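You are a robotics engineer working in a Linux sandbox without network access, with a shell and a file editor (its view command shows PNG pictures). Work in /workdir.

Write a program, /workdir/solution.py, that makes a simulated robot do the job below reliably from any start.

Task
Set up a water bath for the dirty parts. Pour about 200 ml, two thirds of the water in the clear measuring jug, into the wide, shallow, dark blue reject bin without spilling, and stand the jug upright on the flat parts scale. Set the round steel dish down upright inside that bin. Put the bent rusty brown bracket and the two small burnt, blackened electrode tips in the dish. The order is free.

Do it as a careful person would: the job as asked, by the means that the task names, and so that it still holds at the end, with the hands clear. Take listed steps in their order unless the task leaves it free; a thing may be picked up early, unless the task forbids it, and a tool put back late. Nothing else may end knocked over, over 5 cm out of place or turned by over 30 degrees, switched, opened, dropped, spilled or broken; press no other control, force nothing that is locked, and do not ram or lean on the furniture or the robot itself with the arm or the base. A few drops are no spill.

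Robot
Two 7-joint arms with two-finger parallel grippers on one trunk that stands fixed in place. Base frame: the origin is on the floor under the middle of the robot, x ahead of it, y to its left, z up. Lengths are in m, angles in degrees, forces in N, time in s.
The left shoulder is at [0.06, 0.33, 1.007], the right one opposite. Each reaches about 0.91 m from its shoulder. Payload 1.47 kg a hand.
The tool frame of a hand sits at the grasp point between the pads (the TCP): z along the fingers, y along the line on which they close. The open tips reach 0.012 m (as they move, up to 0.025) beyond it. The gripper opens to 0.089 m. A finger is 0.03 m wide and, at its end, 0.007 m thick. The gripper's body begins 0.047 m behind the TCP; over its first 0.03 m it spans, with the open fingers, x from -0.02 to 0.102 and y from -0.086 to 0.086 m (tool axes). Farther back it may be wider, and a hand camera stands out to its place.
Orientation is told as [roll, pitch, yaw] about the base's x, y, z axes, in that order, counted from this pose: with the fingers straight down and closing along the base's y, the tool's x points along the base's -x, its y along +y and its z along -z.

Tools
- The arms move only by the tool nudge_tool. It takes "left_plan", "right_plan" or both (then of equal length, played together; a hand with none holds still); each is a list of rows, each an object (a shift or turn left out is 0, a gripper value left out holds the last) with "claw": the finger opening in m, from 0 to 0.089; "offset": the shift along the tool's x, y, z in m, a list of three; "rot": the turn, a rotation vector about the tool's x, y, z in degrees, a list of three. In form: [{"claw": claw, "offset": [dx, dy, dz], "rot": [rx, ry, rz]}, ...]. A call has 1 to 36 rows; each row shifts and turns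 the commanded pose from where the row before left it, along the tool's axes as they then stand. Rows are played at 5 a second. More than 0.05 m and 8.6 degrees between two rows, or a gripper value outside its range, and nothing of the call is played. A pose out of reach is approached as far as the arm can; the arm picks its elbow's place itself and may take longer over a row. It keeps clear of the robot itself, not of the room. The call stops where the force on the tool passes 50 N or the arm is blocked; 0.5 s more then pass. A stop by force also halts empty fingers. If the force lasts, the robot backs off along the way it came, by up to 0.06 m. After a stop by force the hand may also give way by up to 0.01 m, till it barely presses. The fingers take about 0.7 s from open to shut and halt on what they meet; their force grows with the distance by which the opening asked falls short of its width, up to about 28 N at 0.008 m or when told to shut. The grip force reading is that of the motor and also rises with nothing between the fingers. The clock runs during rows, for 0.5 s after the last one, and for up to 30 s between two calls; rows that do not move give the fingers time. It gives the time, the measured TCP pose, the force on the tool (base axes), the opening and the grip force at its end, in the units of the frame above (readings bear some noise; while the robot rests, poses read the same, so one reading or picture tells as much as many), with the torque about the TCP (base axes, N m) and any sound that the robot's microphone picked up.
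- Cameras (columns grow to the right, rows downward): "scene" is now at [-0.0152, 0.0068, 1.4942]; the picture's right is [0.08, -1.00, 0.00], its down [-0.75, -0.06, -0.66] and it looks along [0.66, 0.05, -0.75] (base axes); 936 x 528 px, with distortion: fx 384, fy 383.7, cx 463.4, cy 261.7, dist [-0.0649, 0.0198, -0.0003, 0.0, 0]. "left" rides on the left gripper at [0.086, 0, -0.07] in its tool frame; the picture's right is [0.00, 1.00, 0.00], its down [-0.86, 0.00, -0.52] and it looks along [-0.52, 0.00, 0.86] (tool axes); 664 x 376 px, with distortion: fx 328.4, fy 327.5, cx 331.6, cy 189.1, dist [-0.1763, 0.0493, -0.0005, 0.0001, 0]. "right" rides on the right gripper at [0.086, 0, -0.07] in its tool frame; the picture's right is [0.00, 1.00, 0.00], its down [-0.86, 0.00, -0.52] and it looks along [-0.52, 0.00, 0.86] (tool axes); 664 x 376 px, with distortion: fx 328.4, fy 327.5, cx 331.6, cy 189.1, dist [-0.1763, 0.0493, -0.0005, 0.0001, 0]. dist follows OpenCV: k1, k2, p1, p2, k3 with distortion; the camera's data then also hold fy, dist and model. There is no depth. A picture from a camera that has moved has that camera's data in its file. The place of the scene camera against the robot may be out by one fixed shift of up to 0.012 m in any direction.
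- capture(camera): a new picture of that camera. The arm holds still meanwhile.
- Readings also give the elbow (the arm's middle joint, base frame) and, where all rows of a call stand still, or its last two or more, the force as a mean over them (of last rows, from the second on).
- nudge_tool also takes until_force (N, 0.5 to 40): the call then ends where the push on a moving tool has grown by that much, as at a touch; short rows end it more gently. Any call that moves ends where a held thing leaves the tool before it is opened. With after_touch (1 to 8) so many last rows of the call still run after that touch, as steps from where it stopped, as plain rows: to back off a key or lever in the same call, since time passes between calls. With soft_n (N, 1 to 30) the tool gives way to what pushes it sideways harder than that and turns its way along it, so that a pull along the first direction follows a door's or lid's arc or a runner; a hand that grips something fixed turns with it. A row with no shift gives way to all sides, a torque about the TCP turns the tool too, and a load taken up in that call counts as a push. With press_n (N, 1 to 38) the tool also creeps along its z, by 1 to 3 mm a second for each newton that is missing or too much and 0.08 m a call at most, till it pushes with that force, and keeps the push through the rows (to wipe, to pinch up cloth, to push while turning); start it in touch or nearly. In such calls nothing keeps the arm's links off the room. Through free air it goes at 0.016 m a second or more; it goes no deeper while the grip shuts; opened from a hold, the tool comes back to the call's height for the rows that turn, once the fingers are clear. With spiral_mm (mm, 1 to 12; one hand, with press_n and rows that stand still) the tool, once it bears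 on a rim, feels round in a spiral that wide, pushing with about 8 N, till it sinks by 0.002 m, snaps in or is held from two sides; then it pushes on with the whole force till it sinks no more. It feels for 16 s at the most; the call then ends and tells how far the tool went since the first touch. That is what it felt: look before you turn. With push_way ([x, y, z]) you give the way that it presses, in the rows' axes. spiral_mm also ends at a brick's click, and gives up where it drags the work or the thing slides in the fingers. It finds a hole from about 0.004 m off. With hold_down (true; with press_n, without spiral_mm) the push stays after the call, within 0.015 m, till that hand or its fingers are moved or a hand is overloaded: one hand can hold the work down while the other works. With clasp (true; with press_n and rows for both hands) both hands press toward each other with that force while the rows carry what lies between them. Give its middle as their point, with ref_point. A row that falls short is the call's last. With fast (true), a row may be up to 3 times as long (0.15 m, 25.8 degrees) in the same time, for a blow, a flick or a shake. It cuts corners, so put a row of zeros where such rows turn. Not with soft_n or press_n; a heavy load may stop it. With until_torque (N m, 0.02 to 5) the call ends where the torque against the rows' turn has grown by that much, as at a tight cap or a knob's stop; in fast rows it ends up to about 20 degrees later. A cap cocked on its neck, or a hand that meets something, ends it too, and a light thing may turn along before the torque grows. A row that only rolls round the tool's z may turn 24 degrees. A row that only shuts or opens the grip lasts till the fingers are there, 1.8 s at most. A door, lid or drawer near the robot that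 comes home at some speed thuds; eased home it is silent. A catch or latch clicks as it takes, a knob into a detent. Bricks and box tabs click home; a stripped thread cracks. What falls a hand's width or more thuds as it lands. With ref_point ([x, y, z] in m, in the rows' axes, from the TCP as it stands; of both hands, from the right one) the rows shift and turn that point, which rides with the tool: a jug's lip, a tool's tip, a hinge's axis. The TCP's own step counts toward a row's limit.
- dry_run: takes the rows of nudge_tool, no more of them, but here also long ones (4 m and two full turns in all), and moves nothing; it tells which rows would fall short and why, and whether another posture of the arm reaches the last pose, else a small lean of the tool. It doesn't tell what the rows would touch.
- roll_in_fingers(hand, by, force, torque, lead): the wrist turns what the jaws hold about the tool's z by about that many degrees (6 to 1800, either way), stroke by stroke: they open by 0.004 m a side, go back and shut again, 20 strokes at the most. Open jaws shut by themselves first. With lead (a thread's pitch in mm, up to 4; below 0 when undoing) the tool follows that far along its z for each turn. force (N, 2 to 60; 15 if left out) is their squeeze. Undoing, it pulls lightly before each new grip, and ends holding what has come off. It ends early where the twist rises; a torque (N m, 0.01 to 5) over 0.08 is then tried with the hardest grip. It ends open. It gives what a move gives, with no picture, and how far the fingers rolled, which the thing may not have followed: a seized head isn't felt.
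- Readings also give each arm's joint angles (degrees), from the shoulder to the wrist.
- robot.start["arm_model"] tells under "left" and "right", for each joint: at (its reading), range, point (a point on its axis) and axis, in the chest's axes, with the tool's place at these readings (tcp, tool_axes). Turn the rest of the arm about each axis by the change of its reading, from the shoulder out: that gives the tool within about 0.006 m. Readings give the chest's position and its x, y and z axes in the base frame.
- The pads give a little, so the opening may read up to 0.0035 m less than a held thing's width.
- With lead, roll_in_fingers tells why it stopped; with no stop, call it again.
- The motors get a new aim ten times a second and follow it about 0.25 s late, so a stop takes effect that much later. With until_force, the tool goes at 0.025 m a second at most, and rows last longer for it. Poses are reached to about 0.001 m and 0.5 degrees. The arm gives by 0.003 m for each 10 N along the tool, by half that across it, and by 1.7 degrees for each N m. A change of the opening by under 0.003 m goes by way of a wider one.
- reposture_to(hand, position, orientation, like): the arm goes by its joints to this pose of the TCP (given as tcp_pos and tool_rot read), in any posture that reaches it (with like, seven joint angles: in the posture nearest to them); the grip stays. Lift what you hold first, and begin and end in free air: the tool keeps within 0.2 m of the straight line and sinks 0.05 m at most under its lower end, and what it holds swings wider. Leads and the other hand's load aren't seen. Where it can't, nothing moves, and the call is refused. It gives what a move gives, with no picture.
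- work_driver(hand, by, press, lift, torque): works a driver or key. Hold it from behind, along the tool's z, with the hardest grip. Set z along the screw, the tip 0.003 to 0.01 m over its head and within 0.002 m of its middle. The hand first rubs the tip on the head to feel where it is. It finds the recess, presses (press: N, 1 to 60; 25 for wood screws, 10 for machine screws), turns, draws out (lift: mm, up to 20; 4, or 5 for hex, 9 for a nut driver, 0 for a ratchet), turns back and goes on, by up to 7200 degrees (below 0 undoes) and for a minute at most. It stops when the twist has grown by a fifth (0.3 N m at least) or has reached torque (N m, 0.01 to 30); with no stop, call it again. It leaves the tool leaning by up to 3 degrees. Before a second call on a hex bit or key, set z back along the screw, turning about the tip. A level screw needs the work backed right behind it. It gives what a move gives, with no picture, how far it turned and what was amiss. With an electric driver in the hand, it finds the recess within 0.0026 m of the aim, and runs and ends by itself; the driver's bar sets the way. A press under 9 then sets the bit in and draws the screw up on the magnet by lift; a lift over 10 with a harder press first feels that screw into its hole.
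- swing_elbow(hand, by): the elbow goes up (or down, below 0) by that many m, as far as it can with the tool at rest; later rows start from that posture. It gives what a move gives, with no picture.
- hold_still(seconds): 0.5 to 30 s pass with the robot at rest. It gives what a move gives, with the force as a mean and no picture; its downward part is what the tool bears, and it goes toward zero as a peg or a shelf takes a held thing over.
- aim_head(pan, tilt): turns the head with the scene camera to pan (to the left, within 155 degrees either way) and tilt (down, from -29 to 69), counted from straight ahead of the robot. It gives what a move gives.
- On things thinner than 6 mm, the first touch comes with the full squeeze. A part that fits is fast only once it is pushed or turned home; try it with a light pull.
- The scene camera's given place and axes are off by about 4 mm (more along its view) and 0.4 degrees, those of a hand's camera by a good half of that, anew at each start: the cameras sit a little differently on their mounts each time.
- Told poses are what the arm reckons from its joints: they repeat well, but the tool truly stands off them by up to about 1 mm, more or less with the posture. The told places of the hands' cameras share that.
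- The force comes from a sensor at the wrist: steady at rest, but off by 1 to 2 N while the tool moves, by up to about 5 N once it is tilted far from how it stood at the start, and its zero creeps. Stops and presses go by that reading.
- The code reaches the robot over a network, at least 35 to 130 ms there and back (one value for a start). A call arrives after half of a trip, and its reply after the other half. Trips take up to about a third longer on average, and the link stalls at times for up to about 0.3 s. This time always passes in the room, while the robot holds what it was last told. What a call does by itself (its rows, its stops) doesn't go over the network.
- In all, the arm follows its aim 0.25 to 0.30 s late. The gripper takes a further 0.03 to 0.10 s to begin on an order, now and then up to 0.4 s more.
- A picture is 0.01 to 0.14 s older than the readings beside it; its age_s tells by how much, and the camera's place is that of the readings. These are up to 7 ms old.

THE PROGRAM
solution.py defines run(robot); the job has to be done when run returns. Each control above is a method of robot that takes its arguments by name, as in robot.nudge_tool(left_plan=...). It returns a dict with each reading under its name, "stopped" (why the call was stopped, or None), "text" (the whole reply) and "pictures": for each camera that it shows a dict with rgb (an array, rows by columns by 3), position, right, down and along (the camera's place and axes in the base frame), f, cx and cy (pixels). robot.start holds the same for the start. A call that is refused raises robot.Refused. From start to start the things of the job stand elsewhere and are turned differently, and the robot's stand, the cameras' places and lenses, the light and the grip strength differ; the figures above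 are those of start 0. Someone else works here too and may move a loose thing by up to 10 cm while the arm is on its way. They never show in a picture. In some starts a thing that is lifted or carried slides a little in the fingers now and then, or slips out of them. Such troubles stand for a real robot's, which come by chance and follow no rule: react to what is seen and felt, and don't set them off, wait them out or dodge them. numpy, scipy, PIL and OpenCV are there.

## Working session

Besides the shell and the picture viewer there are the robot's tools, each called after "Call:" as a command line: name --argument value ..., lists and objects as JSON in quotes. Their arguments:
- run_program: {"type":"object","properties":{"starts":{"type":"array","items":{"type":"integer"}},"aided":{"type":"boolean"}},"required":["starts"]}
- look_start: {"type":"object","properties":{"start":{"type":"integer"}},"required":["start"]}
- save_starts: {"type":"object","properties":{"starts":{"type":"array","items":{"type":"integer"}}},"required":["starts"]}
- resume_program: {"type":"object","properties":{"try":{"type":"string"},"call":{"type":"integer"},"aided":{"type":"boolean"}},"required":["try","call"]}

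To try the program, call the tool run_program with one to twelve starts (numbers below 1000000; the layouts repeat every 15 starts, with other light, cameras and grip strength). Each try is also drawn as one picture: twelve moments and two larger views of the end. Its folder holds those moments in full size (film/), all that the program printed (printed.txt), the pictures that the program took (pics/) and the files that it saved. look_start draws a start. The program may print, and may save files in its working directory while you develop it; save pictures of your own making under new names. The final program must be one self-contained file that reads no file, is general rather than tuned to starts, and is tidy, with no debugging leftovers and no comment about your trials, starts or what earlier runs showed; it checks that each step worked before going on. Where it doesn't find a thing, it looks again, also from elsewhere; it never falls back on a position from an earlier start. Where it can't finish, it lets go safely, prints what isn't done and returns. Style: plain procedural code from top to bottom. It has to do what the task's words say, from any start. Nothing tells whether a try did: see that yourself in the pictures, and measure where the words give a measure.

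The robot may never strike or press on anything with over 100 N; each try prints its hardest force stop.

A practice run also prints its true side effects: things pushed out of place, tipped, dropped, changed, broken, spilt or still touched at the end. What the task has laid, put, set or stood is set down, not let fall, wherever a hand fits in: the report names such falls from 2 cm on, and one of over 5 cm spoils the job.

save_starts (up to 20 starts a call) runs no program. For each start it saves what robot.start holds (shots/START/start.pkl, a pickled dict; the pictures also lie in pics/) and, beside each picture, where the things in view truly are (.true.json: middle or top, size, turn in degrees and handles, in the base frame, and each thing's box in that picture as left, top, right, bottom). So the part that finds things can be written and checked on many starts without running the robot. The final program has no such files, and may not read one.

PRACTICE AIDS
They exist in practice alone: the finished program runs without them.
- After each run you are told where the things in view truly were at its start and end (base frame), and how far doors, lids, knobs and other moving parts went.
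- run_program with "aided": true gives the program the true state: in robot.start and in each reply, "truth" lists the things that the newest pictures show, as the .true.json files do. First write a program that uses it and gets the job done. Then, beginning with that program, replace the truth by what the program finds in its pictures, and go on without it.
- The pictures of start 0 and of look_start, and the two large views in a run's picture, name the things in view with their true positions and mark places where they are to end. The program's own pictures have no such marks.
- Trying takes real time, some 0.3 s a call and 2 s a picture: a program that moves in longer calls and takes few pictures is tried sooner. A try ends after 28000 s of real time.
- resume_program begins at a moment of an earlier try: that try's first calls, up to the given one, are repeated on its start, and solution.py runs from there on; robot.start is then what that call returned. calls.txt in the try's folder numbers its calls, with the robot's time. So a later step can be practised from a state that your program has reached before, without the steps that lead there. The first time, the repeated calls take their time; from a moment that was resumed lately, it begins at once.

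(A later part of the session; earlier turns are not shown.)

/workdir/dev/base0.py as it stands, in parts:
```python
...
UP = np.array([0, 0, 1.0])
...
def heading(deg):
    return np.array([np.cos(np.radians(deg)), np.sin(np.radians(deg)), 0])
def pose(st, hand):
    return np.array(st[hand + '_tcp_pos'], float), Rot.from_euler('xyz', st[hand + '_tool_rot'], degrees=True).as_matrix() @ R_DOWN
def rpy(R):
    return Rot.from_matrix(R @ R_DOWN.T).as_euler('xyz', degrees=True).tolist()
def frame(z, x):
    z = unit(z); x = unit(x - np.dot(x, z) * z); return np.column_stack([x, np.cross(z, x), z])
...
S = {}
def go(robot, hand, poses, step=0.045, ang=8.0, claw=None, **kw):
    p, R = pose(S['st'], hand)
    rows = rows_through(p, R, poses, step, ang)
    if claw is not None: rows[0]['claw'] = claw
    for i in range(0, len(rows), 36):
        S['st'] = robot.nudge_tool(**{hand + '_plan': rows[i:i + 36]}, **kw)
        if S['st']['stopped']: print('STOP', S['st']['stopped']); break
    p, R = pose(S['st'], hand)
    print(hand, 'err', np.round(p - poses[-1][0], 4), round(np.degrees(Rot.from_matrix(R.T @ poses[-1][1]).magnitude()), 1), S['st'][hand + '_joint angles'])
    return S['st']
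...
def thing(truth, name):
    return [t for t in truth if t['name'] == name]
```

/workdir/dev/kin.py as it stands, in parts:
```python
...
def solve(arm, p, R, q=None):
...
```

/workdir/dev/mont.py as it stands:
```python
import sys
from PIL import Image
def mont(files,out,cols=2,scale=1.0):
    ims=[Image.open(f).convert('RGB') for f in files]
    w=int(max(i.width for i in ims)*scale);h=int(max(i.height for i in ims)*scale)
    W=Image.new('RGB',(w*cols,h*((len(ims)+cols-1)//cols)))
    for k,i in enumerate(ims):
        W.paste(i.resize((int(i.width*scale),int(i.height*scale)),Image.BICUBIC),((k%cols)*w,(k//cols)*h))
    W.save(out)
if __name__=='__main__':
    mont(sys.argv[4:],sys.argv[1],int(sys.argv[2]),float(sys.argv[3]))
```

Call:
run_program --starts '[3]' --aided true

```text
start 3: the program ran to its end; ended at 121 s after 69 calls; force stops 0; side effects: none; picture: runs/006_start3/film.png
truly, at the start (base frame, m): measuring jug middle [0.561, -0.34, 0.972], turned -1.0 degrees; blue reject bin middle [0.641, -0.109, 0.95], turned -108.0 degrees; parts scale pan top [0.642, -0.561, 0.918], turned 90.0 degrees; steel parts dish middle [0.609, 0.22, 0.921], turned -106.0 degrees; reject bin top [0.641, -0.109, 0.904], turned -108.0 degrees; bent rusty bracket middle [0.829, 0.16, 0.911], turned -174.0 degrees; burnt electrode tip middle [0.749, 0.42, 0.909], turned 81.0 degrees; burnt electrode tip middle [0.55, 0.581, 0.909], turned 43.0 degrees
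truly, at the end (base frame, m): measuring jug middle [0.555, -0.345, 0.972], turned 6.0 degrees; blue reject bin middle [0.641, -0.109, 0.95], turned -108.0 degrees; parts scale pan top [0.642, -0.561, 0.918], turned 90.0 degrees; steel parts dish middle [0.609, 0.22, 0.921], turned -106.0 degrees; reject bin top [0.641, -0.109, 0.904], turned -108.0 degrees; bent rusty bracket middle [0.829, 0.16, 0.911], turned -174.0 degrees; burnt electrode tip middle [0.749, 0.42, 0.909], turned 81.0 degrees; burnt electrode tip middle [0.55, 0.581, 0.909], turned 43.0 degrees; parts scale middle [0.66, -0.561, 0.909], turned 90.0 degrees; parts scale tare button middle [0.746, -0.506, 0.919], slid to -0.0 (shut 0.0, open 0.002)
truly, parts that move: parts scale tare button slides from 0 (shut) to 2 (open) mm: -0 at the start, -0 to -0 on the way, -0 at the end
]
> shut 52.8 F [0.5, 0.1, -0.2] T [-0.03, -0.03, -0.03] gap 0.0056 24.3 [[0.557, -0.343, 0.972], 3.0, 0]
right err [-0.0001  0.0001  0.0001] 0.2 [-6.3, 13.0, 0.0, 86.9, 2.4, 83.5, -57.5]
> lift 56.3 F [0.0, 0.2, -4.7] T [-0.18, -0.18, 0.02] gap 0.0056 23.9 [[0.557, -0.343, 0.998], 3.0, 0]
right err [ 0.0001 -0.0005  0.0001] 0.1 [-6.4, 14.8, 0.0, 75.5, 2.3, 93.1, -57.3]
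> high 60.0 F [0.2, 0.2, -4.8] T [-0.19, -0.16, 0.02] gap 0.0056 24.8 [[0.557, -0.343, 1.053], 3.0, 0]
right err [-0.0007  0.0004 -0.    ] 0.3 [-3.7, -29.3, -3.6, 139.3, 15.4, 26.7, -71.0]
> 45 65.7 F [-1.0, 0.3, -6.0] T [-0.17, -0.18, -0.02] gap 0.0056 24.3 [[0.549, -0.342, 1.062], 5.0, 48]
right err [ 0.0009 -0.0003  0.0005] 0.5 [-6.1, 14.4, -0.2, 76.1, 2.2, 92.4, -57.4]
> back 71.4 F [-0.2, 0.3, -4.7] T [-0.2, -0.22, 0.0] gap 0.0056 24.3 [[0.558, -0.343, 1.053], 3.0, 1]
right err [-0.0001 -0.0003  0.0002] 0.2 [-6.1, 13.1, -0.1, 90.8, 2.1, 79.6, -57.6]
right err [ 0.     -0.0002 -0.0008] 0.3 [-6.6, 28.4, 0.1, 39.3, 2.2, 115.8, -56.5]
> end 81.4 F [-0.4, -0.2, -0.2] T [0.03, -0.06, 0.0] gap 0.03 0.1 [[0.557, -0.343, 0.972], 3.0, 0]
> ===== rim 90
right err [-0.0003  0.      0.0002] 0.2 [-5.2, 3.1, -5.8, 94.3, 4.1, 83.6, -14.5]
right err [-0.0004 -0.0001 -0.0014] 0.4 [-4.9, 3.0, -5.5, 106.0, 4.8, 72.0, -15.0]
> at 89.7 F [0.1, -0.2, -0.2] T [0.03, 0.01, 0.01] gap 0.03 0.1 [[0.557, -0.343, 0.972], 3.0, 0]
> shut 92.6 F [-0.6, 0.9, -0.5] T [0.06, -0.01, 0.06] gap 0.006 25.2 [[0.555, -0.343, 0.972], 6.0, 0]
right err [0.0001 0.0001 0.0005] 0.4 [-4.7, 2.4, -5.3, 102.4, 3.8, 75.8, -14.0]
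> lift 96.1 F [-0.2, -0.1, -5.2] T [-0.23, -0.02, 0.0] gap 0.006 24.7 [[0.556, -0.344, 0.998], 6.0, 1]
right err [ 0.0002  0.0002 -0.0005] 0.3 [-5.0, 3.0, -5.5, 92.9, 4.4, 84.9, -14.0]
> high 99.7 F [0.1, 0.0, -4.8] T [-0.25, 0.02, 0.0] gap 0.006 24.7 [[0.556, -0.344, 1.053], 6.0, 1]
right err [-0.0004 -0.0003  0.0001] 0.4 [-1.5, -32.0, -9.2, 147.6, 28.4, 20.7, -38.7]
> 45 105.4 F [-1.3, 0.1, -6.2] T [-0.23, -0.14, -0.01] gap 0.006 24.0 [[0.548, -0.343, 1.063], 7.0, 48]
right err [0.0006 0.0007 0.    ] 0.3 [-10.1, 3.0, -0.1, 92.8, 4.1, 84.9, -13.7]
> back 111.2 F [-0.4, 0.0, -4.8] T [-0.24, -0.06, 0.0] gap 0.006 25.1 [[0.556, -0.343, 1.053], 6.0, 1]
right err [-0.0003 -0.001   0.0001] 0.2 [-9.9, 3.1, -0.2, 105.6, 3.9, 72.4, -14.4]
right err [ 0.0006 -0.0002 -0.0008] 0.3 [-10.2, 8.8, -0.8, 70.4, 3.9, 101.7, -12.9]
> end 120.8 F [-0.1, 0.2, -0.4] T [-0.03, -0.01, 0.0] gap 0.03 0.2 [[0.555, -0.345, 0.972], 6.0, 0]
```

```bash
cd /workdir/dev && df -h /workdir | tail -1 && cat > ex6.py <<'EOF'
def run(robot):
    S['st'] = robot.start
    hand = 'left'
    arm = robot.start['arm_model'][hand]
    tr = robot.start['truth']
    def rep(tag, name, pic=False):
        r = robot.hold_still(seconds=0.6); S['st'] = r
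        if pic: r['truth'] = robot.capture(camera=hand)['truth']
        j = thing(r['truth'], name)
        print('>', tag, r[hand + '_tcp_pos'], 'F', r[hand + '_ft_force'], 'T', r[hand + '_wrist_torque'], 'gap', r[hand + '_finger_gap'], r[hand + '_grip_force'], j and [v for k, v in j[0].items() if k in ('centre', 'yaw', 'tilt', 'foot_top_z')])
    def grip(c): S['st'] = robot.nudge_tool(**{hand + '_plan': [{'claw': c}]})
    R = frame(-UP, np.array([1., 0, 0])); p = np.array([0.56, 0.42, 1.1])
    S['st'] = robot.reposture_to(hand=hand, position=p.tolist(), orientation=rpy(R), like=solve(arm, p, R).tolist())
    p = np.array([0.58, 0.38, 0.94])
    for c in [0.089, 0.07, 0.05, 0.03, 0.005]:
        go(robot, hand, [(p, R)], claw=c)
        r = go(robot, hand, [(p - 0.035 * UP, R)], step=0.002, until_force=3)
        rep('touch %s' % c, 'x', True)
    go(robot, hand, [(p + 0.1 * UP, R)], claw=0.075)
    b = thing(tr, 'bent rusty bracket')[0]; c = np.array(b['centre'])
    for az, beta in [(0, 30), (-40, 60), (0, 70)]:
        z = heading(az) * np.sin(np.radians(beta)) - UP * np.cos(np.radians(beta)); R = frame(z, heading(az) + UP)
        go(robot, hand, [(c - 0.1 * z + 0.03 * UP, R)]); rep('look', 'bent rusty bracket', True)
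    for az, beta, claw in [(b['yaw'], 30, 0.07), (b['yaw'] - 90, 30, 0.07)]:
        z = heading(az) * np.sin(np.radians(beta)) - UP * np.cos(np.radians(beta)); R = frame(z, heading(az) + UP)
        p = np.r_[c[:2], 0.9 + (0.003 if az == b['yaw'] else 0.008) + 0.028]
        go(robot, hand, [(p + 0.08 * UP, R)], claw=claw)
        go(robot, hand, [(p, R)], step=0.005, until_force=4)
        grip(0.0); rep('shut', 'bent rusty bracket', True)
        go(robot, hand, [(p + 0.05 * UP, R)], step=0.01); rep('up', 'bent rusty bracket')
        go(robot, hand, [(p, R)], step=0.005, until_force=4); grip(claw)
        go(robot, hand, [(p + 0.1 * UP, R)]); rep('left', 'bent rusty bracket')
    c = np.array(thing(tr, 'steel parts dish')[0]['centre'])
    for sl in [0, 12, 20]:
        w = heading(100); z = -UP * np.cos(np.radians(sl)) - w * np.sin(np.radians(sl)); R = frame(z, heading(10))
        p = np.r_[c[:2], 0.938] + 0.072 * w
        go(robot, hand, [(p + 0.08 * UP, R)], claw=0.03); rep('over', 'steel parts dish', sl == 0)
        go(robot, hand, [(p, R)], step=0.005, until_force=4)
        grip(0.0); rep('shut', 'steel parts dish', sl == 12)
        go(robot, hand, [(p + 0.05 * UP, R)], step=0.01); rep('up %d' % sl, 'steel parts dish')
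        go(robot, hand, [(p, R)], step=0.005, until_force=4); grip(0.03)
        go(robot, hand, [(p + 0.1 * UP, R)]); rep('left', 'steel parts dish')
    robot.capture(camera='scene')
EOF
sed -i 's/^    print(hand, .err.*/    if np.linalg.norm(p - poses[-1][0]) > 0.02: print("short", p - poses[-1][0])/; s/print(.STOP., S\[.st.\]\[.stopped.\]);/print("STOP");/' base0.py; cat base0.py kin.py ex6.py > ../solution.py
```

```text
/dev/vda        252G  1.5G   80G   2% /
```

Call:
run_program --starts '[10]' --aided true

```text
start 10: the program ran to its end; ended at 133 s after 89 calls; force stops 0; side effects: none; picture: runs/007_start10/film.png
truly, at the start (base frame, m): measuring jug middle [0.591, -0.395, 0.972], turned 151.0 degrees; blue reject bin middle [0.513, -0.141, 0.95], turned 105.0 degrees; parts scale pan top [0.542, -0.635, 0.918], turned 90.0 degrees; steel parts dish middle [0.526, 0.12, 0.921], turned -90.0 degrees; reject bin top [0.513, -0.141, 0.904], turned 105.0 degrees; bent rusty bracket middle [0.783, 0.158, 0.911], turned -27.0 degrees; burnt electrode tip middle [0.532, 0.457, 0.909], turned -69.0 degrees; burnt electrode tip middle [0.61, 0.322, 0.909], turned 44.0 degrees
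truly, at the end (base frame, m): measuring jug middle [0.591, -0.395, 0.972], turned 151.0 degrees; blue reject bin middle [0.513, -0.141, 0.95], turned 105.0 degrees; parts scale pan top [0.542, -0.635, 0.918], turned 90.0 degrees; steel parts dish middle [0.523, 0.152, 0.921], turned -90.0 degrees; reject bin top [0.513, -0.141, 0.904], turned 105.0 degrees; bent rusty bracket middle [0.782, 0.157, 0.911], turned -27.0 degrees; burnt electrode tip middle [0.532, 0.457, 0.909], turned -69.0 degrees; burnt electrode tip middle [0.61, 0.322, 0.909], turned 44.0 degrees
 -0.13, 0.0] gap 0.0439 27.3 [[0.782, 0.159, 0.961], -27.0, 1, [0.949, 0.972]]
> left [0.7828, 0.1585, 1.0303] F [-0.5, 0.8, -1.2] T [-0.14, -0.15, -0.02] gap 0.0703 0.0 [[0.782, 0.157, 0.911], -27.0, 0, [0.9, 0.922]]
short [-2.60e-03  1.00e-04  8.25e-02]
> shut [0.7805, 0.1581, 1.0181] F [-0.8, 0.6, -0.9] T [-0.13, -0.14, 0.07] gap 0.0 23.4 [[0.782, 0.157, 0.911], -27.0, 0, [0.9, 0.922]]
short [-0.0037  0.0007  0.0317]
> up [0.7792, 0.1584, 1.0177] F [-0.7, 0.6, -0.9] T [-0.14, -0.13, 0.06] gap 0.0 22.4 [[0.782, 0.157, 0.911], -27.0, 0, [0.9, 0.922]]
short [-0.0072  0.0018  0.072 ]
short [-0.0074  0.0018 -0.028 ]
> left [0.7756, 0.1597, 1.0079] F [-0.6, 0.6, -0.9] T [-0.13, -0.11, 0.05] gap 0.0701 0.1 [[0.782, 0.157, 0.911], -27.0, 0, [0.9, 0.922]]
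> over [0.5137, 0.1907, 1.0187] F [-0.1, 0.2, 0.1] T [-0.04, -0.02, 0.01] gap 0.03 0.1 [[0.526, 0.12, 0.921], -90.0, 0, [0.9, 0.942]]
> shut [0.5141, 0.1891, 0.9424] F [-0.2, -1.6, 4.8] T [-0.68, -0.06, 0.0] gap 0.0115 27.7 [[0.526, 0.123, 0.922], -90.0, 1, [0.899, 0.945]]
> up 0 [0.5127, 0.1913, 0.9834] F [-0.2, 0.1, -2.8] T [0.16, -0.01, 0.01] gap 0.0041 26.6 [[0.522, 0.133, 0.939], -92.0, 23, [0.888, 0.991]]
STOP
short [2.66879202e-06 9.38417831e-05 3.64000000e-02]
> left [0.5127, 0.1904, 1.0378] F [-0.4, 0.2, -0.1] T [-0.02, -0.05, 0.01] gap 0.03 0.0 [[0.524, 0.14, 0.921], -92.0, 0, [0.9, 0.942]]
> over [0.5136, 0.1913, 1.0187] F [-0.4, 0.3, -0.2] T [-0.05, -0.07, 0.03] gap 0.03 0.0 [[0.524, 0.14, 0.921], -92.0, 0, [0.9, 0.942]]
STOP
short [0.00050267 0.00039384 0.0261    ]
> shut [0.514, 0.1913, 0.9641] F [-0.5, 0.3, -0.3] T [-0.05, -0.08, 0.02] gap 0.0 22.6 [[0.523, 0.14, 0.921], -92.0, 0, [0.9, 0.942]]
> up 12 [0.5125, 0.1907, 0.9879] F [-0.4, 0.4, -0.4] T [-0.06, -0.06, 0.02] gap 0.0 22.8 [[0.523, 0.14, 0.921], -92.0, 0, [0.9, 0.942]]
> left [0.5119, 0.1918, 1.0356] F [-0.4, 0.3, -0.3] T [-0.05, -0.06, 0.02] gap 0.03 0.0 [[0.523, 0.151, 0.921], -91.0, 0, [0.9, 0.942]]
> over [0.5145, 0.1906, 1.0178] F [-0.6, 0.6, -0.7] T [-0.11, -0.11, 0.05] gap 0.03 0.1 [[0.523, 0.151, 0.921], -91.0, 0, [0.9, 0.942]]
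STOP
> shut [0.5129, 0.19, 0.9442] F [-0.6, 0.4, -0.6] T [-0.08, -0.1, 0.04] gap 0.0 23.3 [[0.523, 0.151, 0.921], -91.0, 0, [0.9, 0.942]]
> up 20 [0.5128, 0.1913, 0.988] F [-0.6, 0.4, -0.5] T [-0.07, -0.1, 0.04] gap 0.0 23.2 [[0.523, 0.151, 0.921], -91.0, 0, [0.9, 0.942]]
> left [0.5138, 0.1912, 1.0358] F [-0.6, 0.1, -0.6] T [-0.05, -0.09, 0.05] gap 0.03 0.0 [[0.523, 0.152, 0.921], -90.0, 0, [0.9, 0.942]]
```

```bash
cd /workdir; head -18 runs/007_start10/printed.txt | cut -c1-170;  F=($(ls runs/007_start10/pics/*left.png | tail -n +2)); echo ${#F[@]}; python3 dev/mont.py m.png 3 0.9 ${F[0]} ${F[3]} ${F[5]} ${F[6]} ${F[7]} ${F[8]} 
```

```text
STOP
> touch 0.089 [0.5806, 0.3794, 0.9125] F [-0.1, 0.2, 0.3] T [-0.01, -0.01, 0.01] gap 0.0888 0.2 []
STOP
> touch 0.07 [0.5799, 0.3804, 0.9189] F [-0.1, 0.0, 0.3] T [0.0, 0.02, 0.0] gap 0.0701 0.1 []
STOP
> touch 0.05 [0.5799, 0.3798, 0.9232] F [-0.4, -0.2, 0.7] T [0.0, -0.03, 0.01] gap 0.0499 0.3 []
STOP
short [1.00e-04 0.00e+00 2.02e-02]
> touch 0.03 [0.58, 0.38, 0.9252] F [-0.1, 0.1, 0.4] T [-0.03, 0.0, 0.0] gap 0.03 0.0 []
STOP
> touch 0.005 [0.5808, 0.3798, 0.9249] F [-0.1, 0.2, 0.2] T [-0.02, 0.0, 0.01] gap 0.0041 0.1 []
> look [0.7322, 0.1581, 1.0279] F [-0.2, 0.6, -0.4] T [-0.09, -0.06, -0.03] gap 0.0751 0.0 [[0.783, 0.158, 0.911], -27.0, 0, [0.9, 0.922]]
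> look [0.717, 0.2132, 0.9904] F [-1.0, 0.8, -1.7] T [-0.2, -0.25, 0.04] gap 0.0751 0.1 [[0.783, 0.158, 0.911], -27.0, 0, [0.9, 0.922]]
> look [0.6893, 0.1583, 0.9759] F [-0.4, 1.0, -1.3] T [-0.06, -0.19, -0.12] gap 0.0751 0.1 [[0.783, 0.158, 0.911], -27.0, 0, [0.9, 0.922]]
> shut [0.784, 0.1571, 0.9312] F [-0.4, 1.3, -0.9] T [-0.16, -0.1, -0.04] gap 0.0439 28.1 [[0.783, 0.157, 0.911], -27.0, 0, [0.9, 0.922]]
> up [0.7832, 0.1584, 0.9809] F [-0.6, 0.6, -1.6] T [-0.1, -0.13, 0.0] gap 0.0439 27.3 [[0.782, 0.159, 0.961], -27.0, 1, [0.949, 0.972]]
> left [0.7828, 0.1585, 1.0303] F [-0.5, 0.8, -1.2] T [-0.14, -0.15, -0.02] gap 0.0703 0.0 [[0.782, 0.157, 0.911], -27.0, 0, [0.9, 0.922]]
short [-2.60e-03  1.00e-04  8.25e-02]
12
```

View /workdir/m.png

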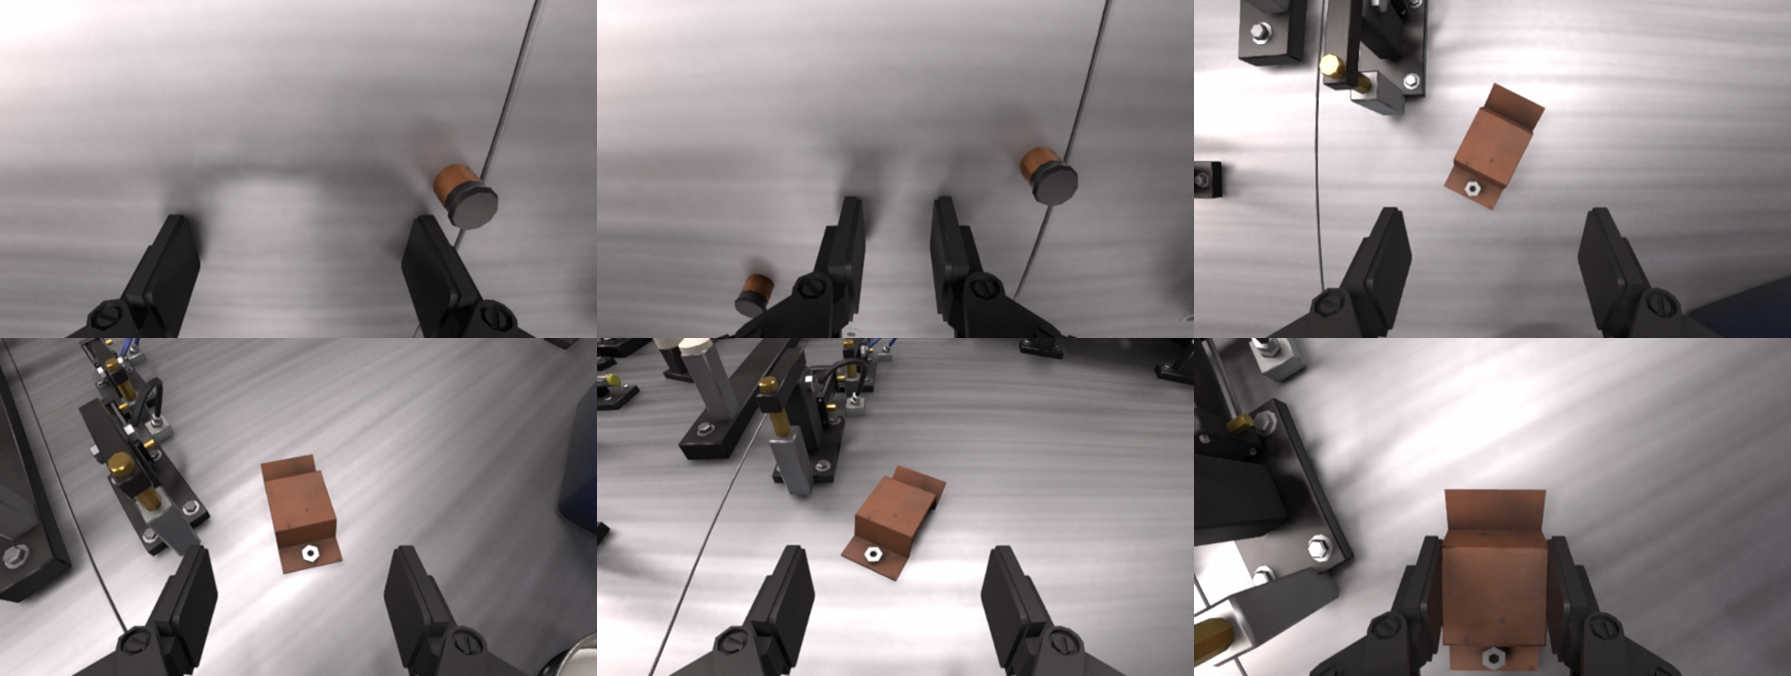

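```bash
cd /workdir/dev && cat > p0_head.py <<'EOF'
"""Sets up a water bath for the dirty parts.

One hand takes the jug by its rim, pours two thirds of the water into the bin and stands the jug
on the scale. Then the bracket and the two tips are laid in the dish, and the dish is set into the
bin. Things are found by fitting their shapes to the camera pictures, and are looked at again
before each grasp and before anything is set down.

Poses are 4 x 4 matrices in the base frame, lengths are in metres and angles in degrees. The place
of a thing on the bench is (x, y, yaw).
"""
from itertools import product
from types import SimpleNamespace

import cv2
import numpy as np
from scipy import ndimage, optimize
from scipy.spatial.transform import Rotation

HANDS = ("left", "right")
BENCH = 0.9
TRAVEL_HEIGHT = 1.17
REACH = 0.95
OPEN = 0.089

# The bin's x is its long axis, the jug's x points to its handle, the scale's x to its display.
BIN_RIM, BIN_BASE, BIN_HEIGHT, BIN_FLOOR = (0.165, 0.105), (0.149, 0.089), 0.1, 0.004
JUG_FOOT, JUG_RIM, JUG_HEIGHT, JUG_LIP, JUG_HANDLE = 0.05, 0.06, 0.145, 0.07, 0.096
DISH_FOOT, DISH_RIM, DISH_HEIGHT, DISH_FLOOR = 0.061, 0.074, 0.042, 0.002
SCALE_HALF, SCALE_HEIGHT, SCALE_PAN = (0.11, 0.085), 0.018, -0.018
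PART_SIZE = {"bracket": (0.09, 0.044, 0.022), "tip": (0.018, 0.018, 0.018)}
BRACKET_HAT = 0.048
WATER_ML, POUR_ML = 300, 200


class Trouble(Exception):
    """A step did not work out."""


# ---------------------------------------------------------------- poses

def shift(x=0.0, y=0.0, z=0.0):
    pose = np.eye(4)
    pose[:3, 3] = x, y, z
    return pose


def turn(axis, angle):
    pose = np.eye(4)
    pose[:3, :3] = cv2.Rodrigues(np.eye(3)["xyz".index(axis)] * np.radians(angle))[0]
    return pose


def standing(place, height=0.0):
    """The pose of a thing that stands at this place, so high above the bench."""
    return shift(place[0], place[1], BENCH + height) @ turn("z", place[2])


def pointing(lean):
    """A hand that points down, leant so that the fingers point towards its camera's side (+x)."""
    return turn("y", -lean) @ turn("x", 180)


def apply(pose, points):
    return np.asarray(points) @ pose[:3, :3].T + pose[:3, 3]


def bearing(vector):
    return np.degrees(np.arctan2(vector[1], vector[0]))


def heading(angle):
    return np.array([np.cos(np.radians(angle)), np.sin(np.radians(angle))])


def wrap(angle, period=360):
    return (angle + period / 2) % period - period / 2


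def apart(a, b):
    return float(np.hypot(a[0] - b[0], a[1] - b[1]))


def turn_between(a, b):
    """The rotation vector (degrees, in the axes of a) that turns pose a into pose b."""
    return Rotation.from_matrix(a[:3, :3].T @ b[:3, :3]).as_rotvec(degrees=True)


def swept(start, goal, yaw):
    """Poses that take a level thing from start straight to the point goal while it turns by yaw."""
    way = np.asarray(goal) - start[:3, 3]
    count = int(max(abs(yaw) / 20, np.linalg.norm(way) / 0.08)) + 1
    return [shift(*(way * k / count)) @ start @ turn("z", yaw * k / count) for k in range(1, count + 1)]


def block(xs, ys, zs, step):
    """Points that fill the box between these bounds."""
    axes = [np.linspace(low, high, int(np.ceil((high - low) / step)) + 1) for low, high in (xs, ys, zs)]
    return np.stack(np.meshgrid(*axes), -1).reshape(-1, 3)


def ring(radius, height, count=48):
    angles = np.linspace(0, 2 * np.pi, count, endpoint=False)
    return np.column_stack([radius * np.cos(angles), radius * np.sin(angles), np.full(count, height)])

EOF
cat > p1_arm.py <<'EOF'

# ---------------------------------------------------------------- the arms

def tool_pose(bot, hand):
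    pose = shift(*bot.now[hand + "_tcp_pos"])
    pose[:3, :3] = Rotation.from_euler("xyz", bot.now[hand + "_tool_rot"], degrees=True).as_matrix()
    return pose @ turn("y", 180)


def joints(bot, hand):
    return np.array(bot.now[hand + "_joint angles"], float)


def finger_gap(bot, hand):
    return bot.now[hand + "_finger_gap"]


def arm_of(start, hand):
    arm = SimpleNamespace(**{name: np.array(value, float) for name, value in start["arm_model"][hand].items()})
    arm.point += start["chest position"]
    arm.tcp += start["chest position"]
    arm.shoulder = arm.point[0]
    return arm


def forward(arm, angles):
    """The tool's pose, the joints' places and the joints' axes at these joint angles."""
    rotation, offset = np.eye(3), np.zeros(3)
    points, axes = np.empty((7, 3)), np.empty((7, 3))
    for k, change in enumerate(np.radians(angles - arm.at)):
        points[k], axes[k] = rotation @ arm.point[k] + offset, rotation @ arm.axis[k]
        rotation = rotation @ cv2.Rodrigues(arm.axis[k] * change)[0]
        offset = points[k] - rotation @ arm.point[k]
    pose = shift(*(rotation @ arm.tcp + offset))
    pose[:3, :3] = rotation @ arm.tool_axes.T
    return pose, points, axes


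def plain_posture(arm, pose):
    """A first guess at the joint angles for a pose: elbow up and the arm in an upright plane."""
    angles = np.array([arm.axis[0, 2] * bearing(apply(pose, [0, 0, -0.25]) - arm.shoulder), 0, 0, 90, 0, 90, 0])
    guess, _, axes = forward(arm, angles)
    rest = guess[:3, :3].T @ pose[:3, :3]
    roll = bearing([rest[0, 0] + rest[1, 1], rest[1, 0] - rest[0, 1]])
    angles[6] = np.clip(roll * np.sign(axes[6] @ guess[:3, 2]), -165, 165)
    return angles


def inverse(arm, pose, angles=None):
    """Joint angles near the given ones that reach the pose, or None."""
    angles = plain_posture(arm, pose) if angles is None else angles
    for _ in range(25):
        now, points, axes = forward(arm, angles)
        error = np.r_[pose[:3, 3] - now[:3, 3], 0.3 * cv2.Rodrigues(pose[:3, :3] @ now[:3, :3].T)[0].ravel()]
        if np.linalg.norm(error) < 0.001:
            return angles
        jacobian = np.vstack([np.cross(axes, now[:3, 3] - points).T, 0.3 * axes.T])
        step = np.degrees(jacobian.T @ np.linalg.solve(jacobian @ jacobian.T + 3e-4 * np.eye(6), error))
        angles = np.clip(angles + step * min(1, 25 / np.abs(step).max()), arm.range[:, 0] + 3, arm.range[:, 1] - 3)
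        angles[3] = max(angles[3], 28)
    return None


def strain(arm, angles):
    """Grows as the arm nears a joint's limit, full stretch, a full fold or a straight wrist."""
    margin = np.minimum(angles - arm.range[:, 0], arm.range[:, 1] - angles)
    excess = np.r_[(30 - margin) / 20, (58 - angles[3]) / 16, (angles[3] - 145) / 12, (25 - angles[5]) / 25,
                   (np.abs(angles[[2, 4]]) - (45, 100)) / 40]
    return float(np.sum(np.maximum(excess, 0) ** 2))


def follow(bot, hand, poses, angles=None):
    """Runs through poses in thought. Gives the last joint angles and the worst strain on the way."""
    arm, worst = bot.arms[hand], 0.0
    for pose in poses:
        angles = inverse(arm, pose, angles)
        if angles is None:
            return None, np.inf
        points = forward(arm, angles)[1]
        forearm = np.r_[np.linspace(points[3], points[4], 6), points[6:]]
        worst = max(worst, strain(arm, angles) + max(0, 0.085 - clearance(bot.things, forearm)) * 150)
    return angles, worst


def move(bot, hand, poses, speed=0.2, spin=40, gap=None, touch=None):
    """Takes the tool through the poses. Gives False if a touch or anything else stopped it."""
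    now, rows = tool_pose(bot, hand), []
    for pose in poses:
        way, rotation = pose[:3, 3] - now[:3, 3], turn_between(now, pose)
        count = int(5 * max(np.linalg.norm(way) / speed, np.linalg.norm(rotation) / spin)) + 1
        for k in range(count):
            axes = now[:3, :3] @ cv2.Rodrigues(np.radians(rotation) * k / count)[0]
            rows.append({"offset": (axes.T @ way / count).tolist(), "rot": (rotation / count).tolist()})
        now = pose
    if gap is not None:
        rows[0]["claw"] = gap
    guard = {"until_force": touch} if touch else {}
    for first in range(0, len(rows), 36):
        bot.now = bot.robot.nudge_tool(**{hand + "_plan": rows[first:first + 36]}, **guard)
        if bot.now["stopped"]:
            return False
    return True


def move_freely(bot, hand, poses, **options):
    """A move that has to arrive without meeting anything."""
    if not move(bot, hand, poses, **options):
        raise Trouble(f"the {hand} hand was stopped on its way ({bot.now['stopped']})")
    now = tool_pose(bot, hand)
    if np.linalg.norm(now[:3, 3] - poses[-1][:3, 3]) > 0.012 or np.linalg.norm(turn_between(now, poses[-1])) > 5:
        raise Trouble(f"the {hand} hand fell short of its aim")


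def set_fingers(bot, hand, gap):
    bot.now = bot.robot.nudge_tool(**{hand + "_plan": [{"claw": gap}]})


def lifted(bot, hand, pose, height):
    """The pose raised straight up at first, then also drawn in so that it stays within reach."""
    out = pose[:2, 3] - bot.arms[hand].shoulder[:2]
    distance = np.linalg.norm(out)
    pull = max(0, height - 0.07) * np.clip((distance - 0.5) * 4, 0, 0.8)
    return shift(*(-out / distance * pull), height) @ pose


def rise(bot, hand):
    now = tool_pose(bot, hand)
    height = TRAVEL_HEIGHT - now[2, 3]
    if height > 0.03:
        move(bot, hand, [lifted(bot, hand, now, min(0.06, height / 2)), lifted(bot, hand, now, height)])


def travel(bot, hand, pose, gap=None):
    """Takes the empty hand to a pose from above, with the arm in its plain posture."""
    rise(bot, hand)
    height = max(0, TRAVEL_HEIGHT - pose[2, 3])
    top = lifted(bot, hand, pose, height)
    angles = inverse(bot.arms[hand], top)
    if angles is None:
        raise Trouble(f"the {hand} arm does not reach there")
    orientation = Rotation.from_matrix((top @ turn("y", 180))[:3, :3]).as_euler("xyz", degrees=True)
    bot.now = bot.robot.reposture_to(hand=hand, position=top[:3, 3].tolist(), orientation=orientation.tolist(),
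                                     like=angles.tolist())
    move_freely(bot, hand, [lifted(bot, hand, pose, min(0.06, height / 2)), pose], speed=0.15, gap=gap)


def park(bot, hand, side=95):
    """Folds the arm away to its own side, out of the head camera's view of the bench."""
    shoulder = bot.arms[hand].shoulder
    facing = side * np.sign(shoulder[1])
    pose = standing((*(shoulder[:2] + 0.3 * heading(facing)), facing), 0.4) @ pointing(0)
    if np.linalg.norm(tool_pose(bot, hand)[:3, 3] - pose[:3, 3]) > 0.03:
        travel(bot, hand, pose, OPEN)


def take_hand(bot, *places):
    """Picks the hand that is nearest to all these places and parks the other one."""
    near, far = sorted(HANDS, key=lambda hand: max(apart(place, bot.arms[hand].shoulder) for place in places))
    park(bot, far)
    return near


# ---------------------------------------------------------------- room for the hand

def finger_reach(gap):
    """How far the finger tips stand out beyond the TCP at this opening."""
    return np.sqrt(0.055 ** 2 - ((gap - 0.018) / 2) ** 2) - 0.0296


def hand_points(gap):
    """Points of the fingers, the gripper's body and its camera, in the tool frame."""
    tip, half = finger_reach(gap), gap / 2
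    finger = np.vstack([block((-0.015, 0.015), (half, half + 0.007), (tip - 0.012, tip), 0.0075),
                        block((-0.015, 0.015), (half, half + 0.012), (tip - 0.04, tip - 0.019), 0.012),
                        block((-0.015, 0.015), (half, half + 0.022), (tip - 0.058, tip - 0.046), 0.015),
                        block((-0.015, 0.015), (half + 0.02, half + 0.042), (tip - 0.1, tip - 0.072), 0.015)])
    return np.vstack([finger, finger * (1, -1, 1),
                      block((-0.02, 0.02), (-0.04, 0.04), (-0.05, -0.05), 0.014),
                      block((-0.038, 0.038), (-0.05, 0.05), (-0.13, -0.08), 0.025),
                      block((0.066, 0.102), (-0.018, 0.018), (-0.085, -0.05), 0.018)])


def part_points(kind):
    length, width, height = PART_SIZE[kind]
    if kind == "tip":
        return np.vstack([ring(width / 2, z, 8) for z in (0, height)])
    return np.vstack([block((-length / 2, length / 2), (-width / 2, width / 2), (0, 0), 0.011),
                      block((-BRACKET_HAT / 2, BRACKET_HAT / 2), (-width / 2, width / 2), (height, height), 0.011)])


def jug_points():
    return np.vstack([ring(JUG_FOOT + (JUG_RIM - JUG_FOOT) * share, JUG_HEIGHT * share, 24)
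                      for share in np.linspace(0, 1, 9)]
                     + [block((JUG_HANDLE, JUG_HANDLE + 0.006), (-0.011, 0.011), (0.03, 0.135), 0.015),
                        [(-JUG_LIP, 0, JUG_HEIGHT)]])


def clearance(things, points, but=()):
    """The least distance from the points to the known things; below zero inside one of them."""
    least = 1.0
    for name, thing in things.items():
        if name in but:
            continue
        x, y, z = apply(np.linalg.inv(standing(thing.place, thing.height)), points).T
        if thing.kind == "bin":
            side = np.abs(np.maximum(np.abs(x) - BIN_BASE[0], np.abs(y) - BIN_BASE[1]) - 0.008) - 0.008
            distance = np.maximum(side, z - BIN_HEIGHT)
        elif thing.kind == "dish":
            wall = DISH_FOOT + (DISH_RIM - DISH_FOOT) * np.minimum(z / DISH_HEIGHT, 1)
            distance = np.maximum(np.abs(np.hypot(x, y) - wall) - 0.001, z - DISH_HEIGHT)
        elif thing.kind == "jug":
            handle = np.maximum(np.abs(x - 0.075) - 0.028, np.abs(y) - 0.012)
            distance = np.maximum(np.minimum(np.hypot(x, y) - JUG_RIM, handle), z - JUG_HEIGHT)
        elif thing.kind == "scale":
            distance = np.max([np.abs(x) - SCALE_HALF[0], np.abs(y) - SCALE_HALF[1], z - SCALE_HEIGHT], 0)
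        elif thing.kind == "tip":
            distance = np.maximum(np.hypot(x, y) - PART_SIZE["tip"][0] / 2, z - PART_SIZE["tip"][2])
        else:
            length, width, height = PART_SIZE["bracket"]
            top = np.where(np.abs(x) < BRACKET_HAT / 2 + 0.003, height, 0.007)
            distance = np.max([np.abs(x) - length / 2, np.abs(y) - width / 2, z - top], 0)
        least = min(least, distance.min())
    return least


def crowding(room, wanted):
    """The cost of having less room than wanted; it is 3 where no room is left."""
    return 3 * max(0, 1 - room / wanted) ** 2


def cheapest(options, finish, most=60):
    """Picks from options (cost, ...) the one that is cheapest once finish has added its dearer costs."""
    best = None
    for option in sorted(options, key=lambda option: option[0])[:most]:
        if best is not None and option[0] >= best[0] - 0.05:
            break
        extra, result = finish(*option[1:])
        if option[0] + extra < (best[0] if best else 20):
            best = (option[0] + extra, result)
    return best or (np.inf, None)

EOF
python3 - <<'EOF'
import numpy as np
# remaining volume against tilt
r0,r1,H,z0=0.048,0.058,0.145,0.003
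g=np.mgrid[-0.07:0.07:0.001,-0.06:0.06:0.001,z0+0.0005:H:0.001].reshape(3,-1).T
ins=np.hypot(g[:,0],g[:,1])<r0+(r1-r0)*g[:,2]/H
g=g[ins];print(len(g)*1e-3)
for lip in (0.058,0.07):
  print([(a,round(((g-[-lip,0,H])@[np.sin(np.radians(a)),0,np.cos(np.radians(a))]<0).sum()*1e-3)) for a in range(50,88,3)])
EOF
```

```text
1261.499
[(50, 613), (53, 548), (56, 479), (59, 410), (62, 344), (65, 282), (68, 224), (71, 171), (74, 122), (77, 80), (80, 44), (83, 16), (86, 0)]
[(50, 487), (53, 413), (56, 342), (59, 275), (62, 214), (65, 159), (68, 111), (71, 70), (74, 36), (77, 13), (80, 1), (83, 0), (86, 0)]
```

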